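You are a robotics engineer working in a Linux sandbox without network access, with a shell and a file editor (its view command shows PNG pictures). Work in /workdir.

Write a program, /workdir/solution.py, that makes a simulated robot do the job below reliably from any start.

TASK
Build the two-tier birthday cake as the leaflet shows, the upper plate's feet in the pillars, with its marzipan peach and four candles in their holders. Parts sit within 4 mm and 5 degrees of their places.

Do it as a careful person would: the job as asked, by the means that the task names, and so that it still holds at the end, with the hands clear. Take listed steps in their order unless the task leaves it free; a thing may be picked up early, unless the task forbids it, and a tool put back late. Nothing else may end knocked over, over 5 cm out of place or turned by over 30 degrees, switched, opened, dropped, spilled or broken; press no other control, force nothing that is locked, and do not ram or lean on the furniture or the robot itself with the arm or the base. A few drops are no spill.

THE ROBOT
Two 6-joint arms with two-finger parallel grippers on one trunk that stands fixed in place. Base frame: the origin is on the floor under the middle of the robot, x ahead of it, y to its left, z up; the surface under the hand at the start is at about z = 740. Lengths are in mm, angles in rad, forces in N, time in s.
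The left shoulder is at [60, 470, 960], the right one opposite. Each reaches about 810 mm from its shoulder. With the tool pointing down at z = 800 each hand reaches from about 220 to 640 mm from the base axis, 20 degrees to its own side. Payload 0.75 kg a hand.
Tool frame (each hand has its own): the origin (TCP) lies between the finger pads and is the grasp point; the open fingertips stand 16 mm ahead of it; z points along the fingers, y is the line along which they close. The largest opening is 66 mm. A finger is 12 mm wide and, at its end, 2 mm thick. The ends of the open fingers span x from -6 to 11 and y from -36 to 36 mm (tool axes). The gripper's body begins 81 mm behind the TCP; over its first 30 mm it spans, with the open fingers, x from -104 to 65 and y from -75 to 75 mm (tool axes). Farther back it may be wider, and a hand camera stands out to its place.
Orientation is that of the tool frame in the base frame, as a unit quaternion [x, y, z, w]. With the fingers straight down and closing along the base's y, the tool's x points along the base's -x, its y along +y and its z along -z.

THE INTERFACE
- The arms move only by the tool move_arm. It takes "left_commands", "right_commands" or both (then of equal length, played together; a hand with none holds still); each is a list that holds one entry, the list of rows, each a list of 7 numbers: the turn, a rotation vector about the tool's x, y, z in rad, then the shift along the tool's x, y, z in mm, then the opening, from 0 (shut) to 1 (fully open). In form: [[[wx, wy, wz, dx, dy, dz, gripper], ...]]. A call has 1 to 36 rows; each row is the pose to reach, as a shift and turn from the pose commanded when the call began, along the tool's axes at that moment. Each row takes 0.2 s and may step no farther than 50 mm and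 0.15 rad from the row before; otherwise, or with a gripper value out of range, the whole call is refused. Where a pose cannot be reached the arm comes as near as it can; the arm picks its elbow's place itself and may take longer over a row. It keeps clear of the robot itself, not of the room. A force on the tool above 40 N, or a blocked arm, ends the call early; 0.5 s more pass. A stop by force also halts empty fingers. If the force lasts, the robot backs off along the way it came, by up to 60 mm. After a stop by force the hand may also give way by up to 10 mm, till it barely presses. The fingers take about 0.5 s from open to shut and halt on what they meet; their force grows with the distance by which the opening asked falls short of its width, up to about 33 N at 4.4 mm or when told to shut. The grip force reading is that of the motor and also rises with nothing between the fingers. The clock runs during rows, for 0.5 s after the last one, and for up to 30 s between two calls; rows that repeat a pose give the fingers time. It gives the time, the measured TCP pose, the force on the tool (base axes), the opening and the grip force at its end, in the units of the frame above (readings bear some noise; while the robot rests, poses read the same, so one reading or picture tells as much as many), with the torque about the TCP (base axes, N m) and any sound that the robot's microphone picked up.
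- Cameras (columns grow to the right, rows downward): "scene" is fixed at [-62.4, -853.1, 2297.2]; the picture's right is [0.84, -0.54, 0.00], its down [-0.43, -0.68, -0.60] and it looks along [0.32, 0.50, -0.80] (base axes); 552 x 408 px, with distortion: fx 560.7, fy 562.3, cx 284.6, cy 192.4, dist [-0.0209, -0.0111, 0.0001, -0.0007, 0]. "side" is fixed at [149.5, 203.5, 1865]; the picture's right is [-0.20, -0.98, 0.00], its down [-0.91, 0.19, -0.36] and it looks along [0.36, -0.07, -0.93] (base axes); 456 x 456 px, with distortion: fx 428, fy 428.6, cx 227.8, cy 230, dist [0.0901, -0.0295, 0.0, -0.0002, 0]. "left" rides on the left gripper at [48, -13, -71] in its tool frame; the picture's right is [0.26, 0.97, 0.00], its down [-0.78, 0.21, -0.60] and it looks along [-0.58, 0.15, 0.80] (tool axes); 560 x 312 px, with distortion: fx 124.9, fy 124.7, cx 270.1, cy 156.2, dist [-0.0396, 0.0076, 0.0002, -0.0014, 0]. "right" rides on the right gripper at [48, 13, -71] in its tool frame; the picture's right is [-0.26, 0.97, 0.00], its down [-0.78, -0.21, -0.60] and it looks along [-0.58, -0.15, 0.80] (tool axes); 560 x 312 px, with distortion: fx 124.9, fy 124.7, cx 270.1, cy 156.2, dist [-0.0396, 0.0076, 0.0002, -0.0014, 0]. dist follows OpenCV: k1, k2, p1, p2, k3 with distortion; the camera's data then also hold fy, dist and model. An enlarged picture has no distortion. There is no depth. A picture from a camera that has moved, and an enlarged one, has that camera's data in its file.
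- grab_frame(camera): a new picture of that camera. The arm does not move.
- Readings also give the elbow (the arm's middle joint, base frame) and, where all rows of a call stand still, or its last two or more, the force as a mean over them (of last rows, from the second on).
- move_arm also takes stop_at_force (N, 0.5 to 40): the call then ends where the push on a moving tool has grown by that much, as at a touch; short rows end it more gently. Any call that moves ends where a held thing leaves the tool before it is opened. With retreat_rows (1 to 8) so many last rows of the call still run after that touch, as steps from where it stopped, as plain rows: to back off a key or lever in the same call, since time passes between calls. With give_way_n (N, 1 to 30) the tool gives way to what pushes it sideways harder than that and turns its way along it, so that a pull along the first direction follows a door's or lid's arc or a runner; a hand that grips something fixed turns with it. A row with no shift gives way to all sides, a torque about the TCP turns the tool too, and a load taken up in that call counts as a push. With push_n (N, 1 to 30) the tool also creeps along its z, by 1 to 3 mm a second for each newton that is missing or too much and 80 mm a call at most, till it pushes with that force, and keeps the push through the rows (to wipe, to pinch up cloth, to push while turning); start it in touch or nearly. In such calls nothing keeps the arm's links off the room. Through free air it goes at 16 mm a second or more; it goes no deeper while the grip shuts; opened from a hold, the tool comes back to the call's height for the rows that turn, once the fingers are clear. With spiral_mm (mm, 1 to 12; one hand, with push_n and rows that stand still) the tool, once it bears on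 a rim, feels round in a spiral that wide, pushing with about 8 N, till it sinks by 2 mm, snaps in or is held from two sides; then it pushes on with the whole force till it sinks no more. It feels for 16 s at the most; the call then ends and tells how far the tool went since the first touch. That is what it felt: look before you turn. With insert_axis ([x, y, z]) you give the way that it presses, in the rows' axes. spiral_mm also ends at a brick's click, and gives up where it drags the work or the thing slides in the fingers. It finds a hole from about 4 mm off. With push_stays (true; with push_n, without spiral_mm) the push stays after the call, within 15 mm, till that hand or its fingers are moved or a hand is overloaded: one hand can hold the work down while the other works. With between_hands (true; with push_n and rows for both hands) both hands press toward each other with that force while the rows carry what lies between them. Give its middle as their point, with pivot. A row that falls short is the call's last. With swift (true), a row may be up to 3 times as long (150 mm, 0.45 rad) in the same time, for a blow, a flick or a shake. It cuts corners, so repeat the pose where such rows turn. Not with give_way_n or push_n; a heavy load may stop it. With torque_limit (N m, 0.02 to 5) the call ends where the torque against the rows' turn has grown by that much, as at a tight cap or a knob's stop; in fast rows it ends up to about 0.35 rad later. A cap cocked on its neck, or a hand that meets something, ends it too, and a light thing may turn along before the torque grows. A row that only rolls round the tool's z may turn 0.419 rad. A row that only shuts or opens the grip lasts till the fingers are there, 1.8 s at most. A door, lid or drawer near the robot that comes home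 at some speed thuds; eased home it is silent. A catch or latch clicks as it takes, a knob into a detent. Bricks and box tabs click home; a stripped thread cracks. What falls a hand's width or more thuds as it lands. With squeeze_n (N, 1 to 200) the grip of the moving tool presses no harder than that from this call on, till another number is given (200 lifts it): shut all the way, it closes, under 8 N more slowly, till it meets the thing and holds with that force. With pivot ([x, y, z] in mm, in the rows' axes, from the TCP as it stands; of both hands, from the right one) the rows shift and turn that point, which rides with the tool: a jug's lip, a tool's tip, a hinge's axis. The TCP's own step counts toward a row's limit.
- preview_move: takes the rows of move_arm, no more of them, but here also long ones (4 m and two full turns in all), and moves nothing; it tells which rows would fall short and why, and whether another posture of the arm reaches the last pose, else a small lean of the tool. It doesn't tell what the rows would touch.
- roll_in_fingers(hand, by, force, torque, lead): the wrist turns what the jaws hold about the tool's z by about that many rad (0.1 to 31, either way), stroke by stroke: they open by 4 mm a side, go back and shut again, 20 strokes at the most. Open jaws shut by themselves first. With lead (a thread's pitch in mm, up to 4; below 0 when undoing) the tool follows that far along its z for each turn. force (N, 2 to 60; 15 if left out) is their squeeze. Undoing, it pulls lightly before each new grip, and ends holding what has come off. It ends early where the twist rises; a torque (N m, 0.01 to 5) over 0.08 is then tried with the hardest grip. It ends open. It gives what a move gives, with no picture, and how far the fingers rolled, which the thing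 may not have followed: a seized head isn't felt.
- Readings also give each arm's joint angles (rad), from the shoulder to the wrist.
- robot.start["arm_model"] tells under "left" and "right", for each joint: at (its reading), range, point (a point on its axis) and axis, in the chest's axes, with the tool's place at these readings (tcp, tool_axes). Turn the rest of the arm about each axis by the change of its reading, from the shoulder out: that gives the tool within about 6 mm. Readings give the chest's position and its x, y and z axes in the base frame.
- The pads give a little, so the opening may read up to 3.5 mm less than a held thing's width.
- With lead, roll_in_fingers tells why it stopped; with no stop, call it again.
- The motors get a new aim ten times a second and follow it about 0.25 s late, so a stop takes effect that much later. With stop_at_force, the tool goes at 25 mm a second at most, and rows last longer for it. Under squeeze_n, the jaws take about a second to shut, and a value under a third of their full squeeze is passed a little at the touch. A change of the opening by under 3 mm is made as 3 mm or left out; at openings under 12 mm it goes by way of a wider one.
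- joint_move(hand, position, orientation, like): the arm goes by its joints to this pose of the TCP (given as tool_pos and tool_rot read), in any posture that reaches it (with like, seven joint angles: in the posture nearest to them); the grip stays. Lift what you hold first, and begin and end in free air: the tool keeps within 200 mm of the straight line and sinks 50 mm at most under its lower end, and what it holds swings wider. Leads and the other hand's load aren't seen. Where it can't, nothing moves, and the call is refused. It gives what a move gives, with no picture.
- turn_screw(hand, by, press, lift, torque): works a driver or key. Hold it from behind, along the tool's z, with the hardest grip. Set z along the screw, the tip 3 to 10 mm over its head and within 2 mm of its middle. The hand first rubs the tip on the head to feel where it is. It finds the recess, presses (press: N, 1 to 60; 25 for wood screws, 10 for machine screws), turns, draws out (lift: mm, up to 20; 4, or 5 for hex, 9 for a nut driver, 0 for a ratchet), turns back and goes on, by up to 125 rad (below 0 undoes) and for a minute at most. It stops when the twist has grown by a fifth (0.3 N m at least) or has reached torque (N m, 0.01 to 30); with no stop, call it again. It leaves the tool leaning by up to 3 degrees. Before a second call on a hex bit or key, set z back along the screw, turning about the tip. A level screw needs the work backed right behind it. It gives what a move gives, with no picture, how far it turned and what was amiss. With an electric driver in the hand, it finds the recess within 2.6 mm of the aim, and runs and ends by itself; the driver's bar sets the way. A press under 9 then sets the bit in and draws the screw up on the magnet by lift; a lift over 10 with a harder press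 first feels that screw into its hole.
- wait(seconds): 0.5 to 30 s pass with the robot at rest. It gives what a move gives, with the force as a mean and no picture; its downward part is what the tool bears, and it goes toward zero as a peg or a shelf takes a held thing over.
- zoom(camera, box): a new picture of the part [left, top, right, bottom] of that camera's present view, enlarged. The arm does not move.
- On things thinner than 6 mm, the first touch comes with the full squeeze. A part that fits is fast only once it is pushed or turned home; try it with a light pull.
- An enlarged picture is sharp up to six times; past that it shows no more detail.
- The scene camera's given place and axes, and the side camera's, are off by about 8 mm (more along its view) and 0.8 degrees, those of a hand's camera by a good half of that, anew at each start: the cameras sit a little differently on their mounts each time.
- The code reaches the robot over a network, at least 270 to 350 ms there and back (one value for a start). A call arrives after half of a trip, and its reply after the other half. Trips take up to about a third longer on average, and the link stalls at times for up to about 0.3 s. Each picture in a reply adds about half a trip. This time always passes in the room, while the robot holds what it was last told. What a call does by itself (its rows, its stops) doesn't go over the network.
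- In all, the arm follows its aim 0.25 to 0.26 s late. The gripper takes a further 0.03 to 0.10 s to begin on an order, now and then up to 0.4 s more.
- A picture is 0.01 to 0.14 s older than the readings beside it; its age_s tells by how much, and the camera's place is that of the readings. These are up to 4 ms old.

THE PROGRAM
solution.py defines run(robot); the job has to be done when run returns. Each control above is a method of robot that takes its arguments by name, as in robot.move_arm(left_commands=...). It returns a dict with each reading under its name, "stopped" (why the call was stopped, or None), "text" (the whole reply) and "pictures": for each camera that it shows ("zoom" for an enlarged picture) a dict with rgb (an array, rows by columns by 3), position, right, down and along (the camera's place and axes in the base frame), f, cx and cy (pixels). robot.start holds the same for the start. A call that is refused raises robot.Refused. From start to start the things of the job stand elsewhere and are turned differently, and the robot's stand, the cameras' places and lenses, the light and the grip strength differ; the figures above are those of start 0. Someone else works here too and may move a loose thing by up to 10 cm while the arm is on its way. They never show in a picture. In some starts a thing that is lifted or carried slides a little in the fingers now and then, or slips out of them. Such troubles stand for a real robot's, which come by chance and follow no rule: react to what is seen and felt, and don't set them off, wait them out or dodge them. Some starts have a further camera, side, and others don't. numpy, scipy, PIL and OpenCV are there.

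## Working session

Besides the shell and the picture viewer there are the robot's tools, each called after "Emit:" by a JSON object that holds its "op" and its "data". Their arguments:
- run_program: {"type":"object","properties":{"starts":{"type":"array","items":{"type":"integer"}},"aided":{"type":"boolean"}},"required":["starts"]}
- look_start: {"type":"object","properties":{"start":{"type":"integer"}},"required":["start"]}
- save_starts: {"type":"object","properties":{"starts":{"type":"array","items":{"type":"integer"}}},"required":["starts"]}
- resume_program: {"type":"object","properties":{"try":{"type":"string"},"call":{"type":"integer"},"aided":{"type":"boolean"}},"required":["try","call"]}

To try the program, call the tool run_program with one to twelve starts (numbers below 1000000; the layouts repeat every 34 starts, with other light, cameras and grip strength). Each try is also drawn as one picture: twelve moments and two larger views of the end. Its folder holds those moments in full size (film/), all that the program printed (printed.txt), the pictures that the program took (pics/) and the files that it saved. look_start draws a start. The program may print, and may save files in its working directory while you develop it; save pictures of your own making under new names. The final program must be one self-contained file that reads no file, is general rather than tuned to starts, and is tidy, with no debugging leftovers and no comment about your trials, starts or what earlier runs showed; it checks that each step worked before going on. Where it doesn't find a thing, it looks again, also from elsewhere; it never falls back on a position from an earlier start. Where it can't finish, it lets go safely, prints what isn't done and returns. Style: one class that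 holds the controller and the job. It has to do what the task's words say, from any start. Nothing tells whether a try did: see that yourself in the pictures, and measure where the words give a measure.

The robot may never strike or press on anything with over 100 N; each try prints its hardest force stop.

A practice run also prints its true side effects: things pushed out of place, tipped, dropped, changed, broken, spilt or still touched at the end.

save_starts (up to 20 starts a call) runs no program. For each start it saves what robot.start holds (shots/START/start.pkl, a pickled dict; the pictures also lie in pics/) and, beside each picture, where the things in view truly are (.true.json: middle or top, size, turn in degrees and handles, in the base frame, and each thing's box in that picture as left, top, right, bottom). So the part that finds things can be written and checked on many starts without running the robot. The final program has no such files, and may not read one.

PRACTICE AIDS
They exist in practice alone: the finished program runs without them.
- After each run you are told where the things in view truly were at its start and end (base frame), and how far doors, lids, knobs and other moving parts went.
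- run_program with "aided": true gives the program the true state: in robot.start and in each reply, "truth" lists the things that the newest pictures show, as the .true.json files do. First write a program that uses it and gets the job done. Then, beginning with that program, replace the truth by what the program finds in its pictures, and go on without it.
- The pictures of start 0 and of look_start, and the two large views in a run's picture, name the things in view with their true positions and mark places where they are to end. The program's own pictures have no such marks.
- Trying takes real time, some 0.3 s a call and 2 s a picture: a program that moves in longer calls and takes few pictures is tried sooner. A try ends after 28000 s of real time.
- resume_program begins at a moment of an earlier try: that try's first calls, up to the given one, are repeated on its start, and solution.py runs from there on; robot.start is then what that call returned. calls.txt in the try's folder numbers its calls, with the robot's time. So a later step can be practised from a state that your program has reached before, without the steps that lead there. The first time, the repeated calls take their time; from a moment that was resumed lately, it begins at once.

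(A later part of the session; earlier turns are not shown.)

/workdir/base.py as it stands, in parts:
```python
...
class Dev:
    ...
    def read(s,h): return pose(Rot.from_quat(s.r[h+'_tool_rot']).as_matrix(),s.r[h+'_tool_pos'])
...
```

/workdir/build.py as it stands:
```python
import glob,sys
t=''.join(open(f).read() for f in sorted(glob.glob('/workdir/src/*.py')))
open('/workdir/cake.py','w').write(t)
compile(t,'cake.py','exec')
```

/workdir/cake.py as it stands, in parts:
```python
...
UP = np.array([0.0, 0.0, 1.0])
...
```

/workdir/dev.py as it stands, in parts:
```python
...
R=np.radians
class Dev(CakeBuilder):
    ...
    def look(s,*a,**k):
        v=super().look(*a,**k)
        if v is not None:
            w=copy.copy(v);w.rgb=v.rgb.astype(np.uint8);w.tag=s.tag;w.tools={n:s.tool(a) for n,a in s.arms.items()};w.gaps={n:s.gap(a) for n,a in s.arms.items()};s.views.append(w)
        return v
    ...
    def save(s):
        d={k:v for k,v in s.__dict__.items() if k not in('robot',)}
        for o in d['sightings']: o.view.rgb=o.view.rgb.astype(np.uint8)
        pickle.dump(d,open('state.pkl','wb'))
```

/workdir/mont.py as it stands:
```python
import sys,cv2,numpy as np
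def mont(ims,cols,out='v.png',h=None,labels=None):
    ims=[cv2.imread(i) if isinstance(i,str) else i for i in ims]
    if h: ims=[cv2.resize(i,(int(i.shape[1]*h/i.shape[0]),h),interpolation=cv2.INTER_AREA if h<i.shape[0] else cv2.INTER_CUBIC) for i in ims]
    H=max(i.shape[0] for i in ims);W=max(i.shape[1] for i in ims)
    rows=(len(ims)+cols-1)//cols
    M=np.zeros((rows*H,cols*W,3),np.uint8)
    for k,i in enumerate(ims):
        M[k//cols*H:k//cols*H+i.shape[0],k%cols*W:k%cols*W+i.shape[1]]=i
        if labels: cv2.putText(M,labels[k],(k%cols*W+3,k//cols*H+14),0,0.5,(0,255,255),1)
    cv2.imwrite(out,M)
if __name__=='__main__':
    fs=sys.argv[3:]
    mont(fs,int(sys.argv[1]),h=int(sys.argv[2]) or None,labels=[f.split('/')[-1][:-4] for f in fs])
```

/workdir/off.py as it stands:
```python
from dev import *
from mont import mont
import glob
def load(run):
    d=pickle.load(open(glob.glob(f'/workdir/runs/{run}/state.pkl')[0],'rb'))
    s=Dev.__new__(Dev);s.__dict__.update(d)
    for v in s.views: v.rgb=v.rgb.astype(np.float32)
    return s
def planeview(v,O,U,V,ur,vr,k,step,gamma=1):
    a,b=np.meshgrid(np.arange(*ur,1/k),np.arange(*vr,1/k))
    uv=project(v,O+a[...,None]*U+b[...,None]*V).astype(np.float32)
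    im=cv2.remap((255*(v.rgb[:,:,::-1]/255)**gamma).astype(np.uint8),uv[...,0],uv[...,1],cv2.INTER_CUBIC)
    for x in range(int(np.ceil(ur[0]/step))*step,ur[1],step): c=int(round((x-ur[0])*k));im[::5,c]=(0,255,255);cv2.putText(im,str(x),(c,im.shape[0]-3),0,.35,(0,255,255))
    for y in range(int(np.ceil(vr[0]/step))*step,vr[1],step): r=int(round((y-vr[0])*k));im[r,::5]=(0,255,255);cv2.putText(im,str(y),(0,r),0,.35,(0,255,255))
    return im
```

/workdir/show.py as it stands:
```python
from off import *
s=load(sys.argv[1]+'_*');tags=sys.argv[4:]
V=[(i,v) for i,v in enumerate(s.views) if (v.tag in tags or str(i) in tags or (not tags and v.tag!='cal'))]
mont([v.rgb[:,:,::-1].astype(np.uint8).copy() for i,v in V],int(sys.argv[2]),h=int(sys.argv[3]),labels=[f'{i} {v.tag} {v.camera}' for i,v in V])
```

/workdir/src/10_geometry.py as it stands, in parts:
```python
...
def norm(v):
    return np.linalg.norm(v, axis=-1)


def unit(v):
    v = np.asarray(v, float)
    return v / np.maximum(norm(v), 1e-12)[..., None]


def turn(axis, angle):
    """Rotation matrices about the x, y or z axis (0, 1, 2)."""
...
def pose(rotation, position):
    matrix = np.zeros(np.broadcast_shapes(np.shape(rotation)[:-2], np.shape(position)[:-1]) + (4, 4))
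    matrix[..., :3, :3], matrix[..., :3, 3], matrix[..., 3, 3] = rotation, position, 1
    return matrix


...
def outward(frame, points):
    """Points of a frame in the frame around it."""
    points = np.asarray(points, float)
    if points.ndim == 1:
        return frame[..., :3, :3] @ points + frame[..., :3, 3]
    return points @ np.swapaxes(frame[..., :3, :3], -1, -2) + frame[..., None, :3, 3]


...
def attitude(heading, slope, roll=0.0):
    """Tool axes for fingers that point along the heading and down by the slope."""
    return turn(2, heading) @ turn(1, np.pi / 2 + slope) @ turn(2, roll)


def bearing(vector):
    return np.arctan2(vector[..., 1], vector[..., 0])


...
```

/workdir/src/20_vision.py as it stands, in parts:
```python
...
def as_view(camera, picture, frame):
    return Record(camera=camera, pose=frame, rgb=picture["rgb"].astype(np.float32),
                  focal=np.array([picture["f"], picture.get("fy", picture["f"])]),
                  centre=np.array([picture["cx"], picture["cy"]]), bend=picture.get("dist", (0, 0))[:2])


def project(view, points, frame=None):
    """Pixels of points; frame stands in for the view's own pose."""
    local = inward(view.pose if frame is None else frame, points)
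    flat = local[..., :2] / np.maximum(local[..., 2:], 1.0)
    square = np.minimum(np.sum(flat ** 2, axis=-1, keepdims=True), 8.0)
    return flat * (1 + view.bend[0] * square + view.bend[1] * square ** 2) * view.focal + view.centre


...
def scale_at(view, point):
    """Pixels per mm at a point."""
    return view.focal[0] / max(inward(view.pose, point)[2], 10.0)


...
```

Emit:
{"op": "resume_program", "data": {"try": "025_start13", "call": 414, "aided": true}}

```text
start 13: the program ran to its end; ended at 759 s after 140 calls; force stops 0; side effects: none; picture: runs/026_start13/film.png
truly, at the start (base frame, mm): cake pillar middle [533.0, 293.0, 803.0], turned -102.0 degrees; cake pillar middle [523.0, 244.0, 803.0], turned -102.0 degrees; cake pillar middle [582.0, 282.0, 803.0], turned -102.0 degrees; cake pillar middle [572.0, 233.0, 803.0], turned -102.0 degrees; small cake middle [599.0, 428.0, 804.0], turned -91.0 degrees; candle holder middle [643.0, -231.0, 748.0], turned 145.0 degrees; birthday candle middle [569.0, -138.0, 776.0], turned -92.0 degrees; candle holder middle [527.0, -414.0, 748.0], turned 98.0 degrees; birthday candle middle [567.0, -183.0, 776.0], turned -92.0 degrees; candle holder middle [562.0, -422.0, 748.0], turned 116.0 degrees; birthday candle middle [565.0, -228.0, 776.0], turned -92.0 degrees; candle holder middle [457.0, -389.0, 748.0], turned 93.0 degrees; birthday candle middle [564.0, -273.0, 776.0], turned -92.0 degrees; marzipan peach middle [386.0, -246.0, 749.0], turned 137.0 degrees; large cake middle [579.0, 30.0, 781.0], turned -90.0 degrees; pillar block middle [552.0, 263.0, 760.0], turned -102.0 degrees
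truly, at the end (base frame, mm): cake pillar middle [623.0, -14.0, 815.0], turned -97.0 degrees; cake pillar middle [624.0, 71.0, 815.0], turned -95.0 degrees; cake pillar middle [539.0, 72.0, 815.0], turned -97.0 degrees; small cake middle [581.0, 29.0, 891.0], turned -91.0 degrees; candle holder middle [643.0, -231.0, 748.0], turned 145.0 degrees; birthday candle middle [569.0, -138.0, 776.0], turned -92.0 degrees; candle holder middle [527.0, -414.0, 748.0], turned 98.0 degrees; birthday candle middle [567.0, -183.0, 776.0], turned -92.0 degrees; candle holder middle [562.0, -422.0, 748.0], turned 116.0 degrees; birthday candle middle [565.0, -228.0, 776.0], turned -92.0 degrees; candle holder middle [457.0, -389.0, 748.0], turned 93.0 degrees; birthday candle middle [564.0, -273.0, 776.0], turned -92.0 degrees; marzipan peach middle [386.0, -246.0, 749.0], turned 137.0 degrees; candle block middle [541.0, -224.0, 753.0], turned -92.0 degrees; large cake middle [580.0, 29.0, 781.0], turned -91.0 degrees; wooden riser middle [599.0, 428.0, 763.0], turned -91.0 degrees
[579.0, 30.0, 909.0] 5 -91.0 [873.0, 944.0] 2.6 44.8
  z904.1 [ 0.3 -0.7 -0.5] 0.4deg [-14.3, 21.1, 4.8] 44.8
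[581.0, 28.0, 903.0] 5 -91.0 [867.0, 938.0] 2.8 44.8
  z900.1 [0.7 0.7 0.6] 0.4deg [-10.2, 20.6, 4.8] 44.8
[581.0, 30.0, 900.0] 5 -91.0 [865.0, 936.0] 2.4 44.8
  z896.1 [-0.  -0.2 -1.1] 0.3deg [0.5, -0.5, 3.2] 45.1
[581.0, 28.0, 893.0] 3 -91.0 [860.0, 926.0] 3.1 45.1
  z893.1 [-0.3 -0.6  1.1] 0.3deg [-11.9, 19.5, 6.9] 45.1
[581.0, 28.0, 893.0] 3 -91.0 [860.0, 925.0] 2.7 45.1
  z890.1 [-0.1 -0.   2.3] 0.4deg [-10.7, 18.0, 6.5] 45.1
[581.0, 29.0, 889.0] 0 -91.0 [861.0, 918.0] 3.2 45.1
grip 60 60.2 0.1 None
[581.0, 29.0, 891.0] 0 -91.0 [863.0, 920.0] 0.1 60.2
[581.0, 29.0, 891.0] 0 -91.0 [863.0, 920.0] 0.0 60.2
[{'name': 'cake pillar', 'centre': [623.0, -14.0, 815.0], 'size': [21.0, 21.0, 114.0], 'yaw': -97.0, 'tilt': 0, 'foot_top_z': [758.0, 872.0]}, {'name': 'cake pillar', 'centre': [624.0, 71.0, 815.0], 'size': [21.0, 21.0, 114.0], 'yaw': -95.0, 'tilt': 0, 'foot_top_z': [758.0, 872.0]}, {'name': 'cake pillar', 'centre': [539.0, 72.0, 815.0], 'size': [21.0, 21.0, 114.0], 'yaw': -97.0, 'tilt': 0, 'foot_top_z': [758.0, 872.0]}, {'name': 'cake pillar', 'centre': [538.0, -13.0, 815.0], 'size': [21.0, 21.0, 114.0], 'yaw': -90.0, 'tilt': 0, 'foot_top_z': [758.0, 872.0]}, {'name': 'cake pillar', 'centre': [623.0, -14.0, 815.0], 'size': [21.0, 21.0, 114.0], 'yaw': -97.0, 'tilt': 0, 'foot_top_z': [758.0, 872.0]}, {'name': 'cake pillar', 'centre': [624.0, 71.0, 815.0], 'size': [21.0, 21.0, 114.0], 'yaw': -95.0, 'tilt': 0, 'foot_top_z': [758.0, 872.0]}, {'name': 'cake pillar', 'centre': [539.0, 72.0, 815.0], 'size': [21.0, 21.0, 114.0], 'yaw': -97.0, 'tilt': 0, 'foot_top_z': [758.0, 872.0]}, {'name': 'cake pillar', 'centre': [538.0, -13.0, 815.0], 'size': [21.0, 21.0, 114.0], 'yaw': -90.0, 'tilt': 0, 'foot_top_z': [758.0, 872.0]}] [{'name': 'large cake', 'centre': [580.0, 29.0, 781.0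], 'size': [230.0, 230.0, 82.0], 'yaw': -91.0, 'tilt': 0, 'foot_top_z': [740.0, 822.0]}, {'name': 'large cake', 'centre': [580.0, 29.0, 781.0], 'size': [230.0, 230.0, 82.0], 'yaw': -91.0, 'tilt': 0, 'foot_top_z': [740.0, 822.0]}]
```

```bash
cd /workdir && python3 show.py 026 4 280; tail -1 runs/026*/calls.txt
```

```text
554 759.0 s wait
```

View /workdir/v.png

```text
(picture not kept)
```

```bash
cd /workdir
cat > t1.py <<'EOF'
from off import *
s=load('026_*')
ims=[]
a=attitude(R(93),0)[:,2];u=np.cross(UP,a)
for i in (10,11): ims.append(planeview(s.views[i],np.array([457,-391.6,747.5]),-u,a,(-24,24),(-16,16),18,4))
a=attitude(R(47),R(19))[:,2];u=unit(np.cross(UP,a))
for i in (15,18): ims.append(planeview(s.views[i],np.array([386,-248.6,749]),a,u,(-24,24),(-16,16),18,4))
mont(ims,2)
EOF
python3 t1.py
```

```text
(no output)
```

View /workdir/v.png

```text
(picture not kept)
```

```bash
cd /workdir && cat > src/25_outline.py <<'EOF'

# ---------------------------------------------------------------- outlines
# An outline is a table of points. Each row holds a place on an axis, the radius and phase round that axis as the
# camera sees it, whether the piece is a ball, a fixed normal (for straight edges) and the paint within.

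GREEN, BLUE, RED, WARM, LIGHT, DARK, WHITE = range(7)


def trace(paint, places, radius=0.0, phase=0.0, ball=False, normal=(0, 0, 0)):
    columns = np.broadcast_arrays(*np.transpose(places), radius, phase, ball, *normal, paint)
    return np.stack(columns, axis=1).astype(float)


def flanks(paint, heights, radii, count):
    """Both sides of a cylinder or cone."""
    places = np.repeat(np.linspace(*heights, count), 2)[:, None] * UP
    return trace(paint, places, np.repeat(np.linspace(*radii, count), 2), np.tile([0, np.pi], count))


def rim(paint, place, radius, count, half=0, ball=False):
    """A circle round the axis; half is 1 or -1 for the part that bounds the upper or lower end of a solid."""
    phase = (np.arange(count) + 0.5) / count * np.pi * (half or 2)
    return trace(paint, place * UP if np.isscalar(place) else place, radius, phase, ball)


def border(paint, corners, spacing):
    """Straight, level edges that lead anticlockwise through the corners."""
    return np.vstack([trace(paint, np.linspace(a, b, int(norm(b - a) / spacing) + 2)[1:-1],
                            normal=np.cross(unit(b - a), UP))
                      for a, b in zip(np.array(corners[:-1], float), np.array(corners[1:], float))])


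def shade(paint, logs):
    """How well logarithmic colours go with a paint, from 0 to 1."""
    red, green, blue = logs[..., 0], logs[..., 1], logs[..., 2]
    if paint == GREEN:
        return np.clip((green - np.maximum(red, blue) - 0.08) / 0.25, 0, 1)
    if paint == BLUE:
        return np.clip((np.minimum(blue - red, 3 * (blue - green) + 0.3) - 0.2) / 0.25, 0, 1)
    if paint == RED:
        return np.clip((red - green - 0.35) / 0.3, 0, 1)
    return np.clip((red - blue - 0.25) / 0.3, 0, 1)


def contrast(paint, inner, outer):
    """How well the colours on both sides of an edge go with a thing of that paint, up to 1."""
    if paint == WHITE:
        step = inner - outer
        return np.tanh((np.abs(step[..., 2]) + np.abs(step[..., 2] - step[..., 0])) ** 2 / 0.1)
    if paint in (LIGHT, DARK):
        return np.tanh((inner - outer)[..., 1] / (0.4 if paint == LIGHT else -0.4))
    return shade(paint, inner) - shade(paint, outer)


def agreement(shape, view, frames, width):
    """For each pose, the share of the outline that the view shows within that width."""
    eye = np.einsum("nji,nj->ni", frames[:, :3, :3], view.pose[:3, 3] - frames[:, :3, 3])
    sight_line = unit(shape[:, :3] - eye[:, None])
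    away, steep = unit(sight_line * [1, 1, 0]), sight_line[..., 2:]
    level = np.sqrt(1 - steep ** 2)
    aside, upward = away[..., [1, 0, 2]] * [-1, 1, 0], level * UP - steep * away
    radius, ball, paints = shape[:, 3:4], shape[:, 5:6] > 0, shape[:, 9]
    cos, sin = np.cos(shape[:, 4:5]), np.sin(shape[:, 4:5])
    points = shape[:, :3] + radius * (cos * aside + sin * np.where(ball, upward, -np.sign(steep) * away))
    normals = np.where(radius > 0, np.where(ball, 1, np.abs(steep) + 1e-3) * cos * aside + sin * upward, shape[:, 6:9])
    weights = np.where((np.abs(sin) < 1e-6) & (radius > 0), level, norm(normals)[..., None])[..., 0]
    normals = unit(normals)
    depth = np.where(radius > 0, np.minimum(width, 0.8 * radius), width)
    inner, outer = (cv2.remap(view.logs, project(view, outward(frames, side)).astype(np.float32), None,
                              cv2.INTER_LINEAR, borderMode=cv2.BORDER_REPLICATE)
                    for side in (points - depth * normals, points + width * normals))
    return sum(np.sum(weights[:, paints == paint] * contrast(paint, inner[:, paints == paint], outer[:, paints == paint]),
                      axis=1) for paint in set(paints)) / len(shape)


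def scatter(frames, spread, random, pivot=0.0):
    """The poses, each shifted and turned at random; the turn is about the point at the pivot's height."""
    change = random.normal(size=(len(frames), 6)) * spread
    axes = Rotation.from_rotvec(change[:, 3:]).as_matrix() @ frames[:, :3, :3]
    return pose(axes, frames[:, :3, 3] + change[:, :3] + pivot * (frames[:, :3, 2] - axes[:, :, 2]))


def fit_outline(shape, views, frames, spread, pivot=0.0, finest=0.5):
    """The pose, grown from the given ones, in which the outline agrees best with the views; and how well with each."""
    random = np.random.default_rng(len(views))
    frames = np.reshape(frames, (-1, 4, 4))
    for scale in np.geomspace(1, 0.015, 16):
        if len(frames) < 100:
            count = int(150 + 500 * scale)
            sizes = scale * np.multiply(spread, random.uniform(0.3, 1.3, (count, 1)))
            frames = np.concatenate([frames, scatter(random.choice(frames, count), sizes, random, pivot)])
        width = max(0.7 * scale * spread[0], finest)
        shares = np.array([agreement(shape, view, frames, max(width, 1.5 / scale_at(view, frames[0, :3, 3])))
                           for view in views])
        best = np.argsort(-shares.sum(axis=0))[:int(5 + 25 * scale)]
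        frames = frames[best]
    return frames[0], shares[:, best[0]]


def upright(direction):
    """Axes whose z has that direction."""
    return turn(2, bearing(direction)) @ turn(1, np.arccos(np.clip(direction[..., 2], -1, 1)))


OUTLINES = {
    "holder": np.vstack([flanks(GREEN, (-17.5, -14.5), (1.0, 2.1), 3), flanks(GREEN, (-13, -2), (2.3, 2.3), 7),
                         flanks(GREEN, (1, 9.5), (7.5, 7.5), 6), rim(GREEN, -18.0, 0.8, 2, -1),
                         rim(GREEN, 0.0, 7.5, 12, -1), rim(GREEN, 13.0, 8.4, 12, 1)]),
    "peach": np.vstack([flanks(WHITE, (-17.5, -14.5), (1.0, 2.1), 3), flanks(WHITE, (-13, -2), (2.3, 2.3), 7),
                        rim(WHITE, -18.0, 0.8, 2, -1), rim(RED, 12.5, 13.0, 32, ball=True),
                        flanks(GREEN, (26.5, 29), (1.5, 1.7), 3), rim(GREEN, 29.5, 1.7, 4, 1)]),
    "pillar": np.vstack([flanks(WHITE, (-63, -58), (3.4, 5.6), 2), flanks(WHITE, (-55, -3), (6, 6), 14),
                         flanks(WHITE, (1, 4), (10.5, 10.5), 2), flanks(WHITE, (10, 36), (8, 8), 6),
                         flanks(WHITE, (43, 49), (10.5, 10.5), 3), rim(WHITE, -64.0, 3, 3, -1),
                         rim(WHITE, 0.0, 10.5, 8, -1), rim(WHITE, 50.0, 10.5, 10, 1)]),
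}

EOF
python3 - <<'EOF'
import re
p='/workdir/src/20_vision.py';t=open(p).read()
t=t.replace('''    return Record(camera=camera, pose=frame, rgb=picture["rgb"].astype(np.float32),
''','''    rgb = picture["rgb"].astype(np.float32)
    return Record(camera=camera, pose=frame, rgb=rgb, logs=np.log(cv2.GaussianBlur(rgb, (0, 0), 0.7) + 12),
''')
open(p,'w').write(t)
p='/workdir/off.py';t=open(p).read()
t=t.replace("v.rgb=v.rgb.astype(np.float32)","v.rgb=v.rgb.astype(np.float32);v.logs=np.log(cv2.GaussianBlur(v.rgb,(0,0),.7)+12)")
t+='''
def draw(v,shape,F,im=None,col=(255,0,255)):
    im=v.rgb[:,:,::-1].astype(np.uint8).copy() if im is None else im
    got=[];old=cv2.remap
    def spy(a,m,*r,**k): got.append(m);return old(a,m,*r,**k)
    cv2.remap=spy;agreement(shape,v,F[None],0);cv2.remap=old
    for p in got[0][0]:
        if np.abs(p).max()<2000: cv2.circle(im,tuple(int(x) for x in (p*16).round()),16,col,-1,cv2.LINE_AA,4)
    return im
'''
open(p,'w').write(t)
p='/workdir/dev.py';t=open(p).read()
t=t.replace("w.rgb=v.rgb.astype(np.uint8);","w.rgb=v.rgb.astype(np.uint8);w.logs=None;").replace("o.view.rgb=o.view.rgb.astype(np.uint8)","o.view.rgb=o.view.rgb.astype(np.uint8);o.view.logs=None")
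open(p,'w').write(t)
EOF
python3 build.py; cat > t1.py <<'EOF'
from off import *
s=load('026_*');r=np.random.default_rng(1);ims=[]
for n,idx,P,pv in (('holder',[8,9,10,11,12],[465,-391,747],6.5),('peach',[15,16,17,18,19],[380,-255,752],12.5)):
    for sub in ([0,1,2,3,4],[0,1,2,3,4],[0,2],[0,3],[2,3],[0,1],[0,4],[1,2,3]):
        V=[s.views[idx[i]] for i in sub];d=unit(r.normal(size=(1500,3)));F=pose(upright(d),P+r.normal(size=(1500,3))*2-pv*d)
        t=time.time();f,sc=fit_outline(OUTLINES[n],V,F,[3,3,3,.2,.2,.2],pv)
        print(n,sub,outward(f,[0,0,pv]),np.degrees([bearing(f[:3,2]),np.arccos(f[2,2])]),sc,round(time.time()-t,2))
        if len(sub)==5 and len(ims)%5==0 and len(ims)<(5 if n=='holder' else 10): ims+=[draw(v,OUTLINES[n],f) for v in V]
mont(ims,4)
EOF
python3 t1.py
```

```text
holder [0, 1, 2, 3, 4] [ 464.92 -390.58  748.33] [ 1.96 89.94] [0.47 0.71 0.71 0.71 0.46] 0.6
holder [0, 1, 2, 3, 4] [ 464.92 -390.58  748.32] [ 1.98 90.05] [0.47 0.7  0.71 0.71 0.46] 0.6
holder [0, 2] [ 464.7  -390.74  748.03] [ 2.72 88.45] [0.59 0.72] 0.23
holder [0, 3] [ 464.95 -390.47  747.91] [ 2.   88.21] [0.57 0.72] 0.24
holder [2, 3] [ 465.   -390.63  748.28] [ 2.86 89.54] [0.71 0.72] 0.23
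holder [0, 1] [ 465.93 -390.44  746.93] [ 2.39 86.79] [0.64 0.75] 0.24
holder [0, 4] [ 468.15 -389.63  745.31] [ 2.1  84.99] [0.48 0.58] 0.23
holder [1, 2, 3] [ 464.98 -390.61  748.26] [ 2.76 89.37] [0.71 0.71 0.72] 0.35
peach [0, 1, 2, 3, 4] [ 379.05 -263.86  747.41] [-90.15  99.21] [0.16 0.19 0.16 0.16 0.17] 0.66
peach [0, 1, 2, 3, 4] [ 381.83 -263.92  745.5 ] [-83.95 102.77] [0.17 0.17 0.14 0.14 0.16] 0.66
peach [0, 2] [ 373.68 -258.76  748.94] [-108.5    93.03] [0.17 0.19] 0.26
peach [0, 3] [ 381.62 -262.    750.54] [-84.44  93.69] [0.13 0.17] 0.27
peach [2, 3] [ 375.49 -257.89  748.92] [-103.86  101.29] [0.18 0.17] 0.26
peach [0, 1] [ 378.89 -267.97  748.49] [-86.97  82.17] [0.25 0.18] 0.26
peach [0, 4] [ 372.5  -263.17  749.7 ] [-86.34 118.49] [0.19 0.2 ] 0.25
peach [1, 2, 3] [ 380.51 -262.62  752.32] [-88.12  94.82] [0.17 0.15 0.17] 0.4
```

View /workdir/v.png

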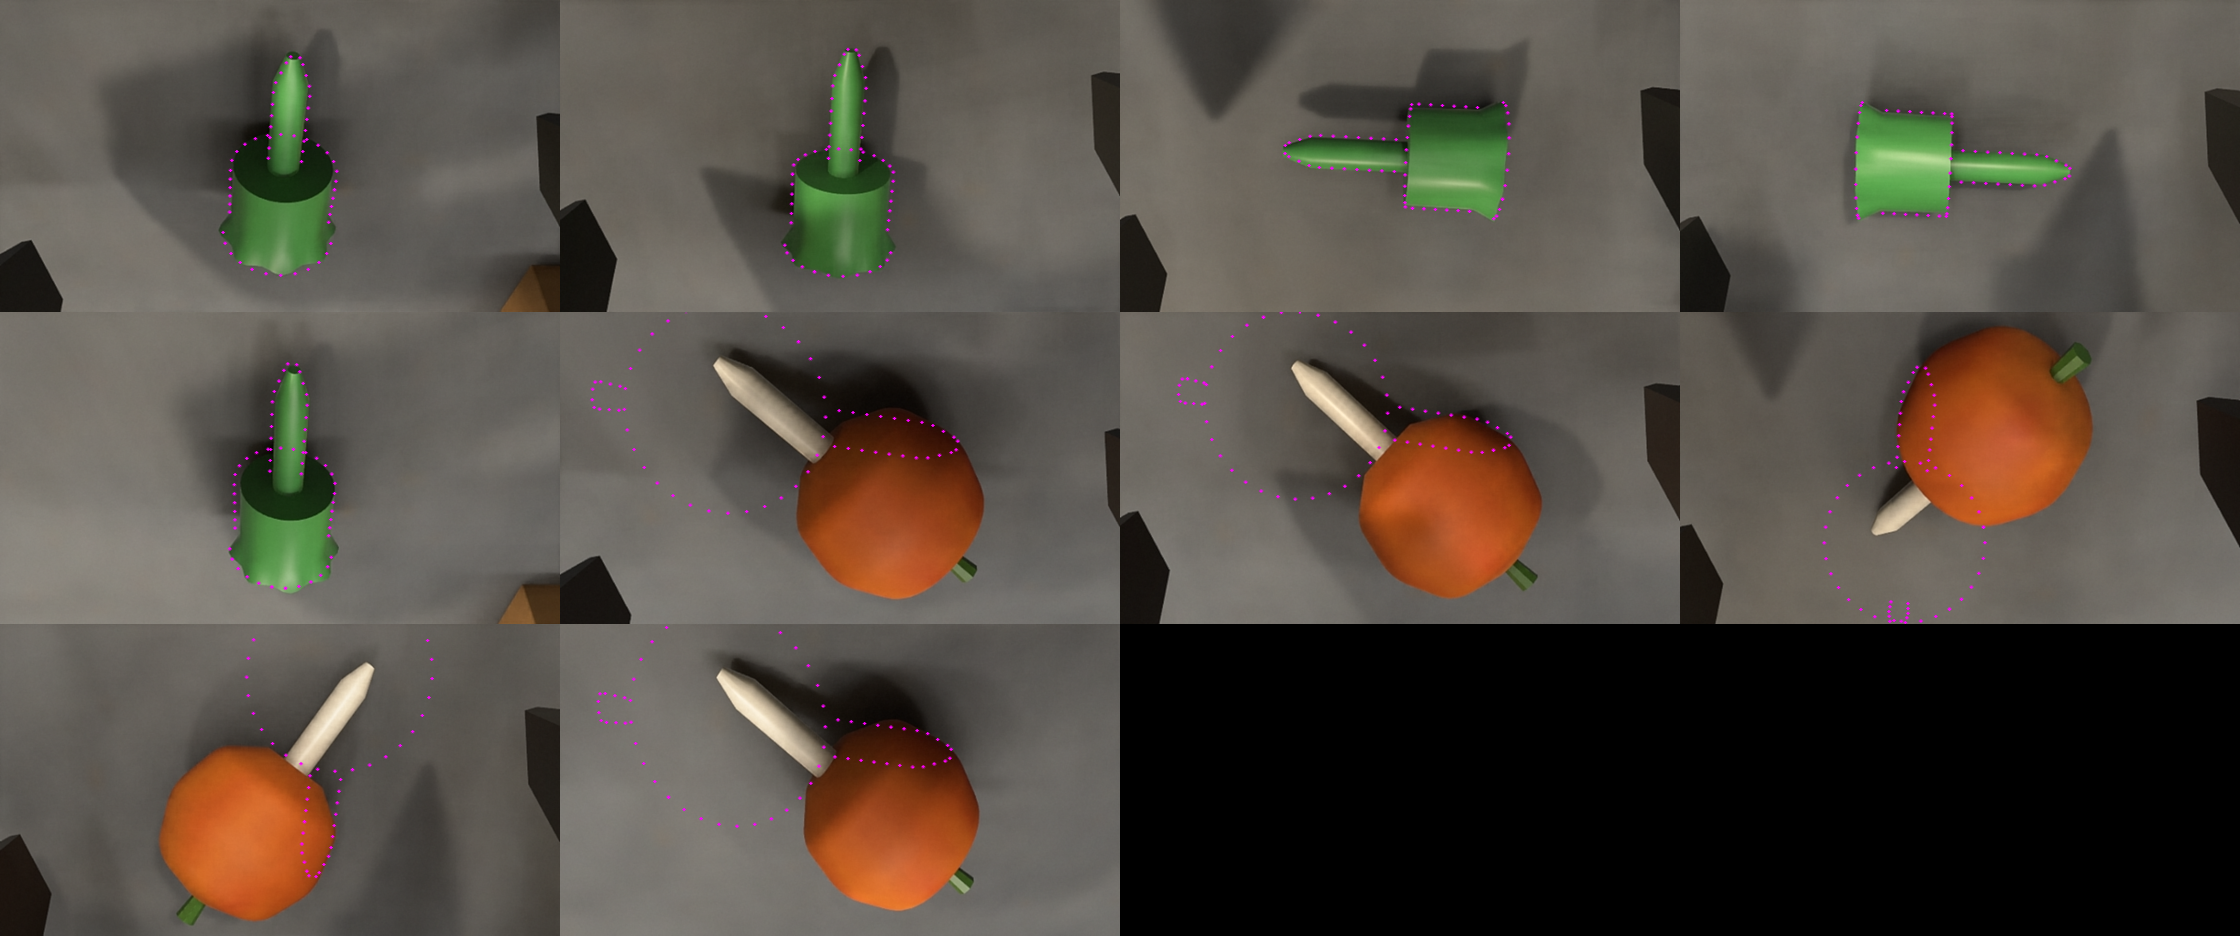

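```bash
cd /workdir && sed -i 's/\[380,-255,752\]/[392,-242,753]/; s/(("holder".*//' t1.py && python3 t1.py | tail -8
```

```text
peach [0, 1, 2, 3, 4] [ 389.93 -240.98  753.15] [56.26 71.51] [0.76 0.84 0.7  0.85 0.77] 0.67
peach [0, 1, 2, 3, 4] [ 389.9  -240.99  753.18] [56.35 71.29] [0.76 0.84 0.7  0.85 0.76] 0.64
peach [0, 2] [ 389.83 -241.13  752.8 ] [56.41 71.44] [0.79 0.73] 0.27
peach [0, 3] [ 389.99 -241.07  753.05] [56.26 70.81] [0.78 0.85] 0.28
peach [2, 3] [ 389.85 -240.89  752.96] [56.38 71.53] [0.74 0.85] 0.27
peach [0, 1] [ 390.24 -241.07  752.63] [55.85 72.61] [0.82 0.82] 0.28
peach [0, 4] [ 390.46 -241.05  752.69] [55.17 73.66] [0.8  0.78] 0.27
peach [1, 2, 3] [ 389.87 -240.94  753.04] [56.36 71.49] [0.83 0.73 0.85] 0.4
```

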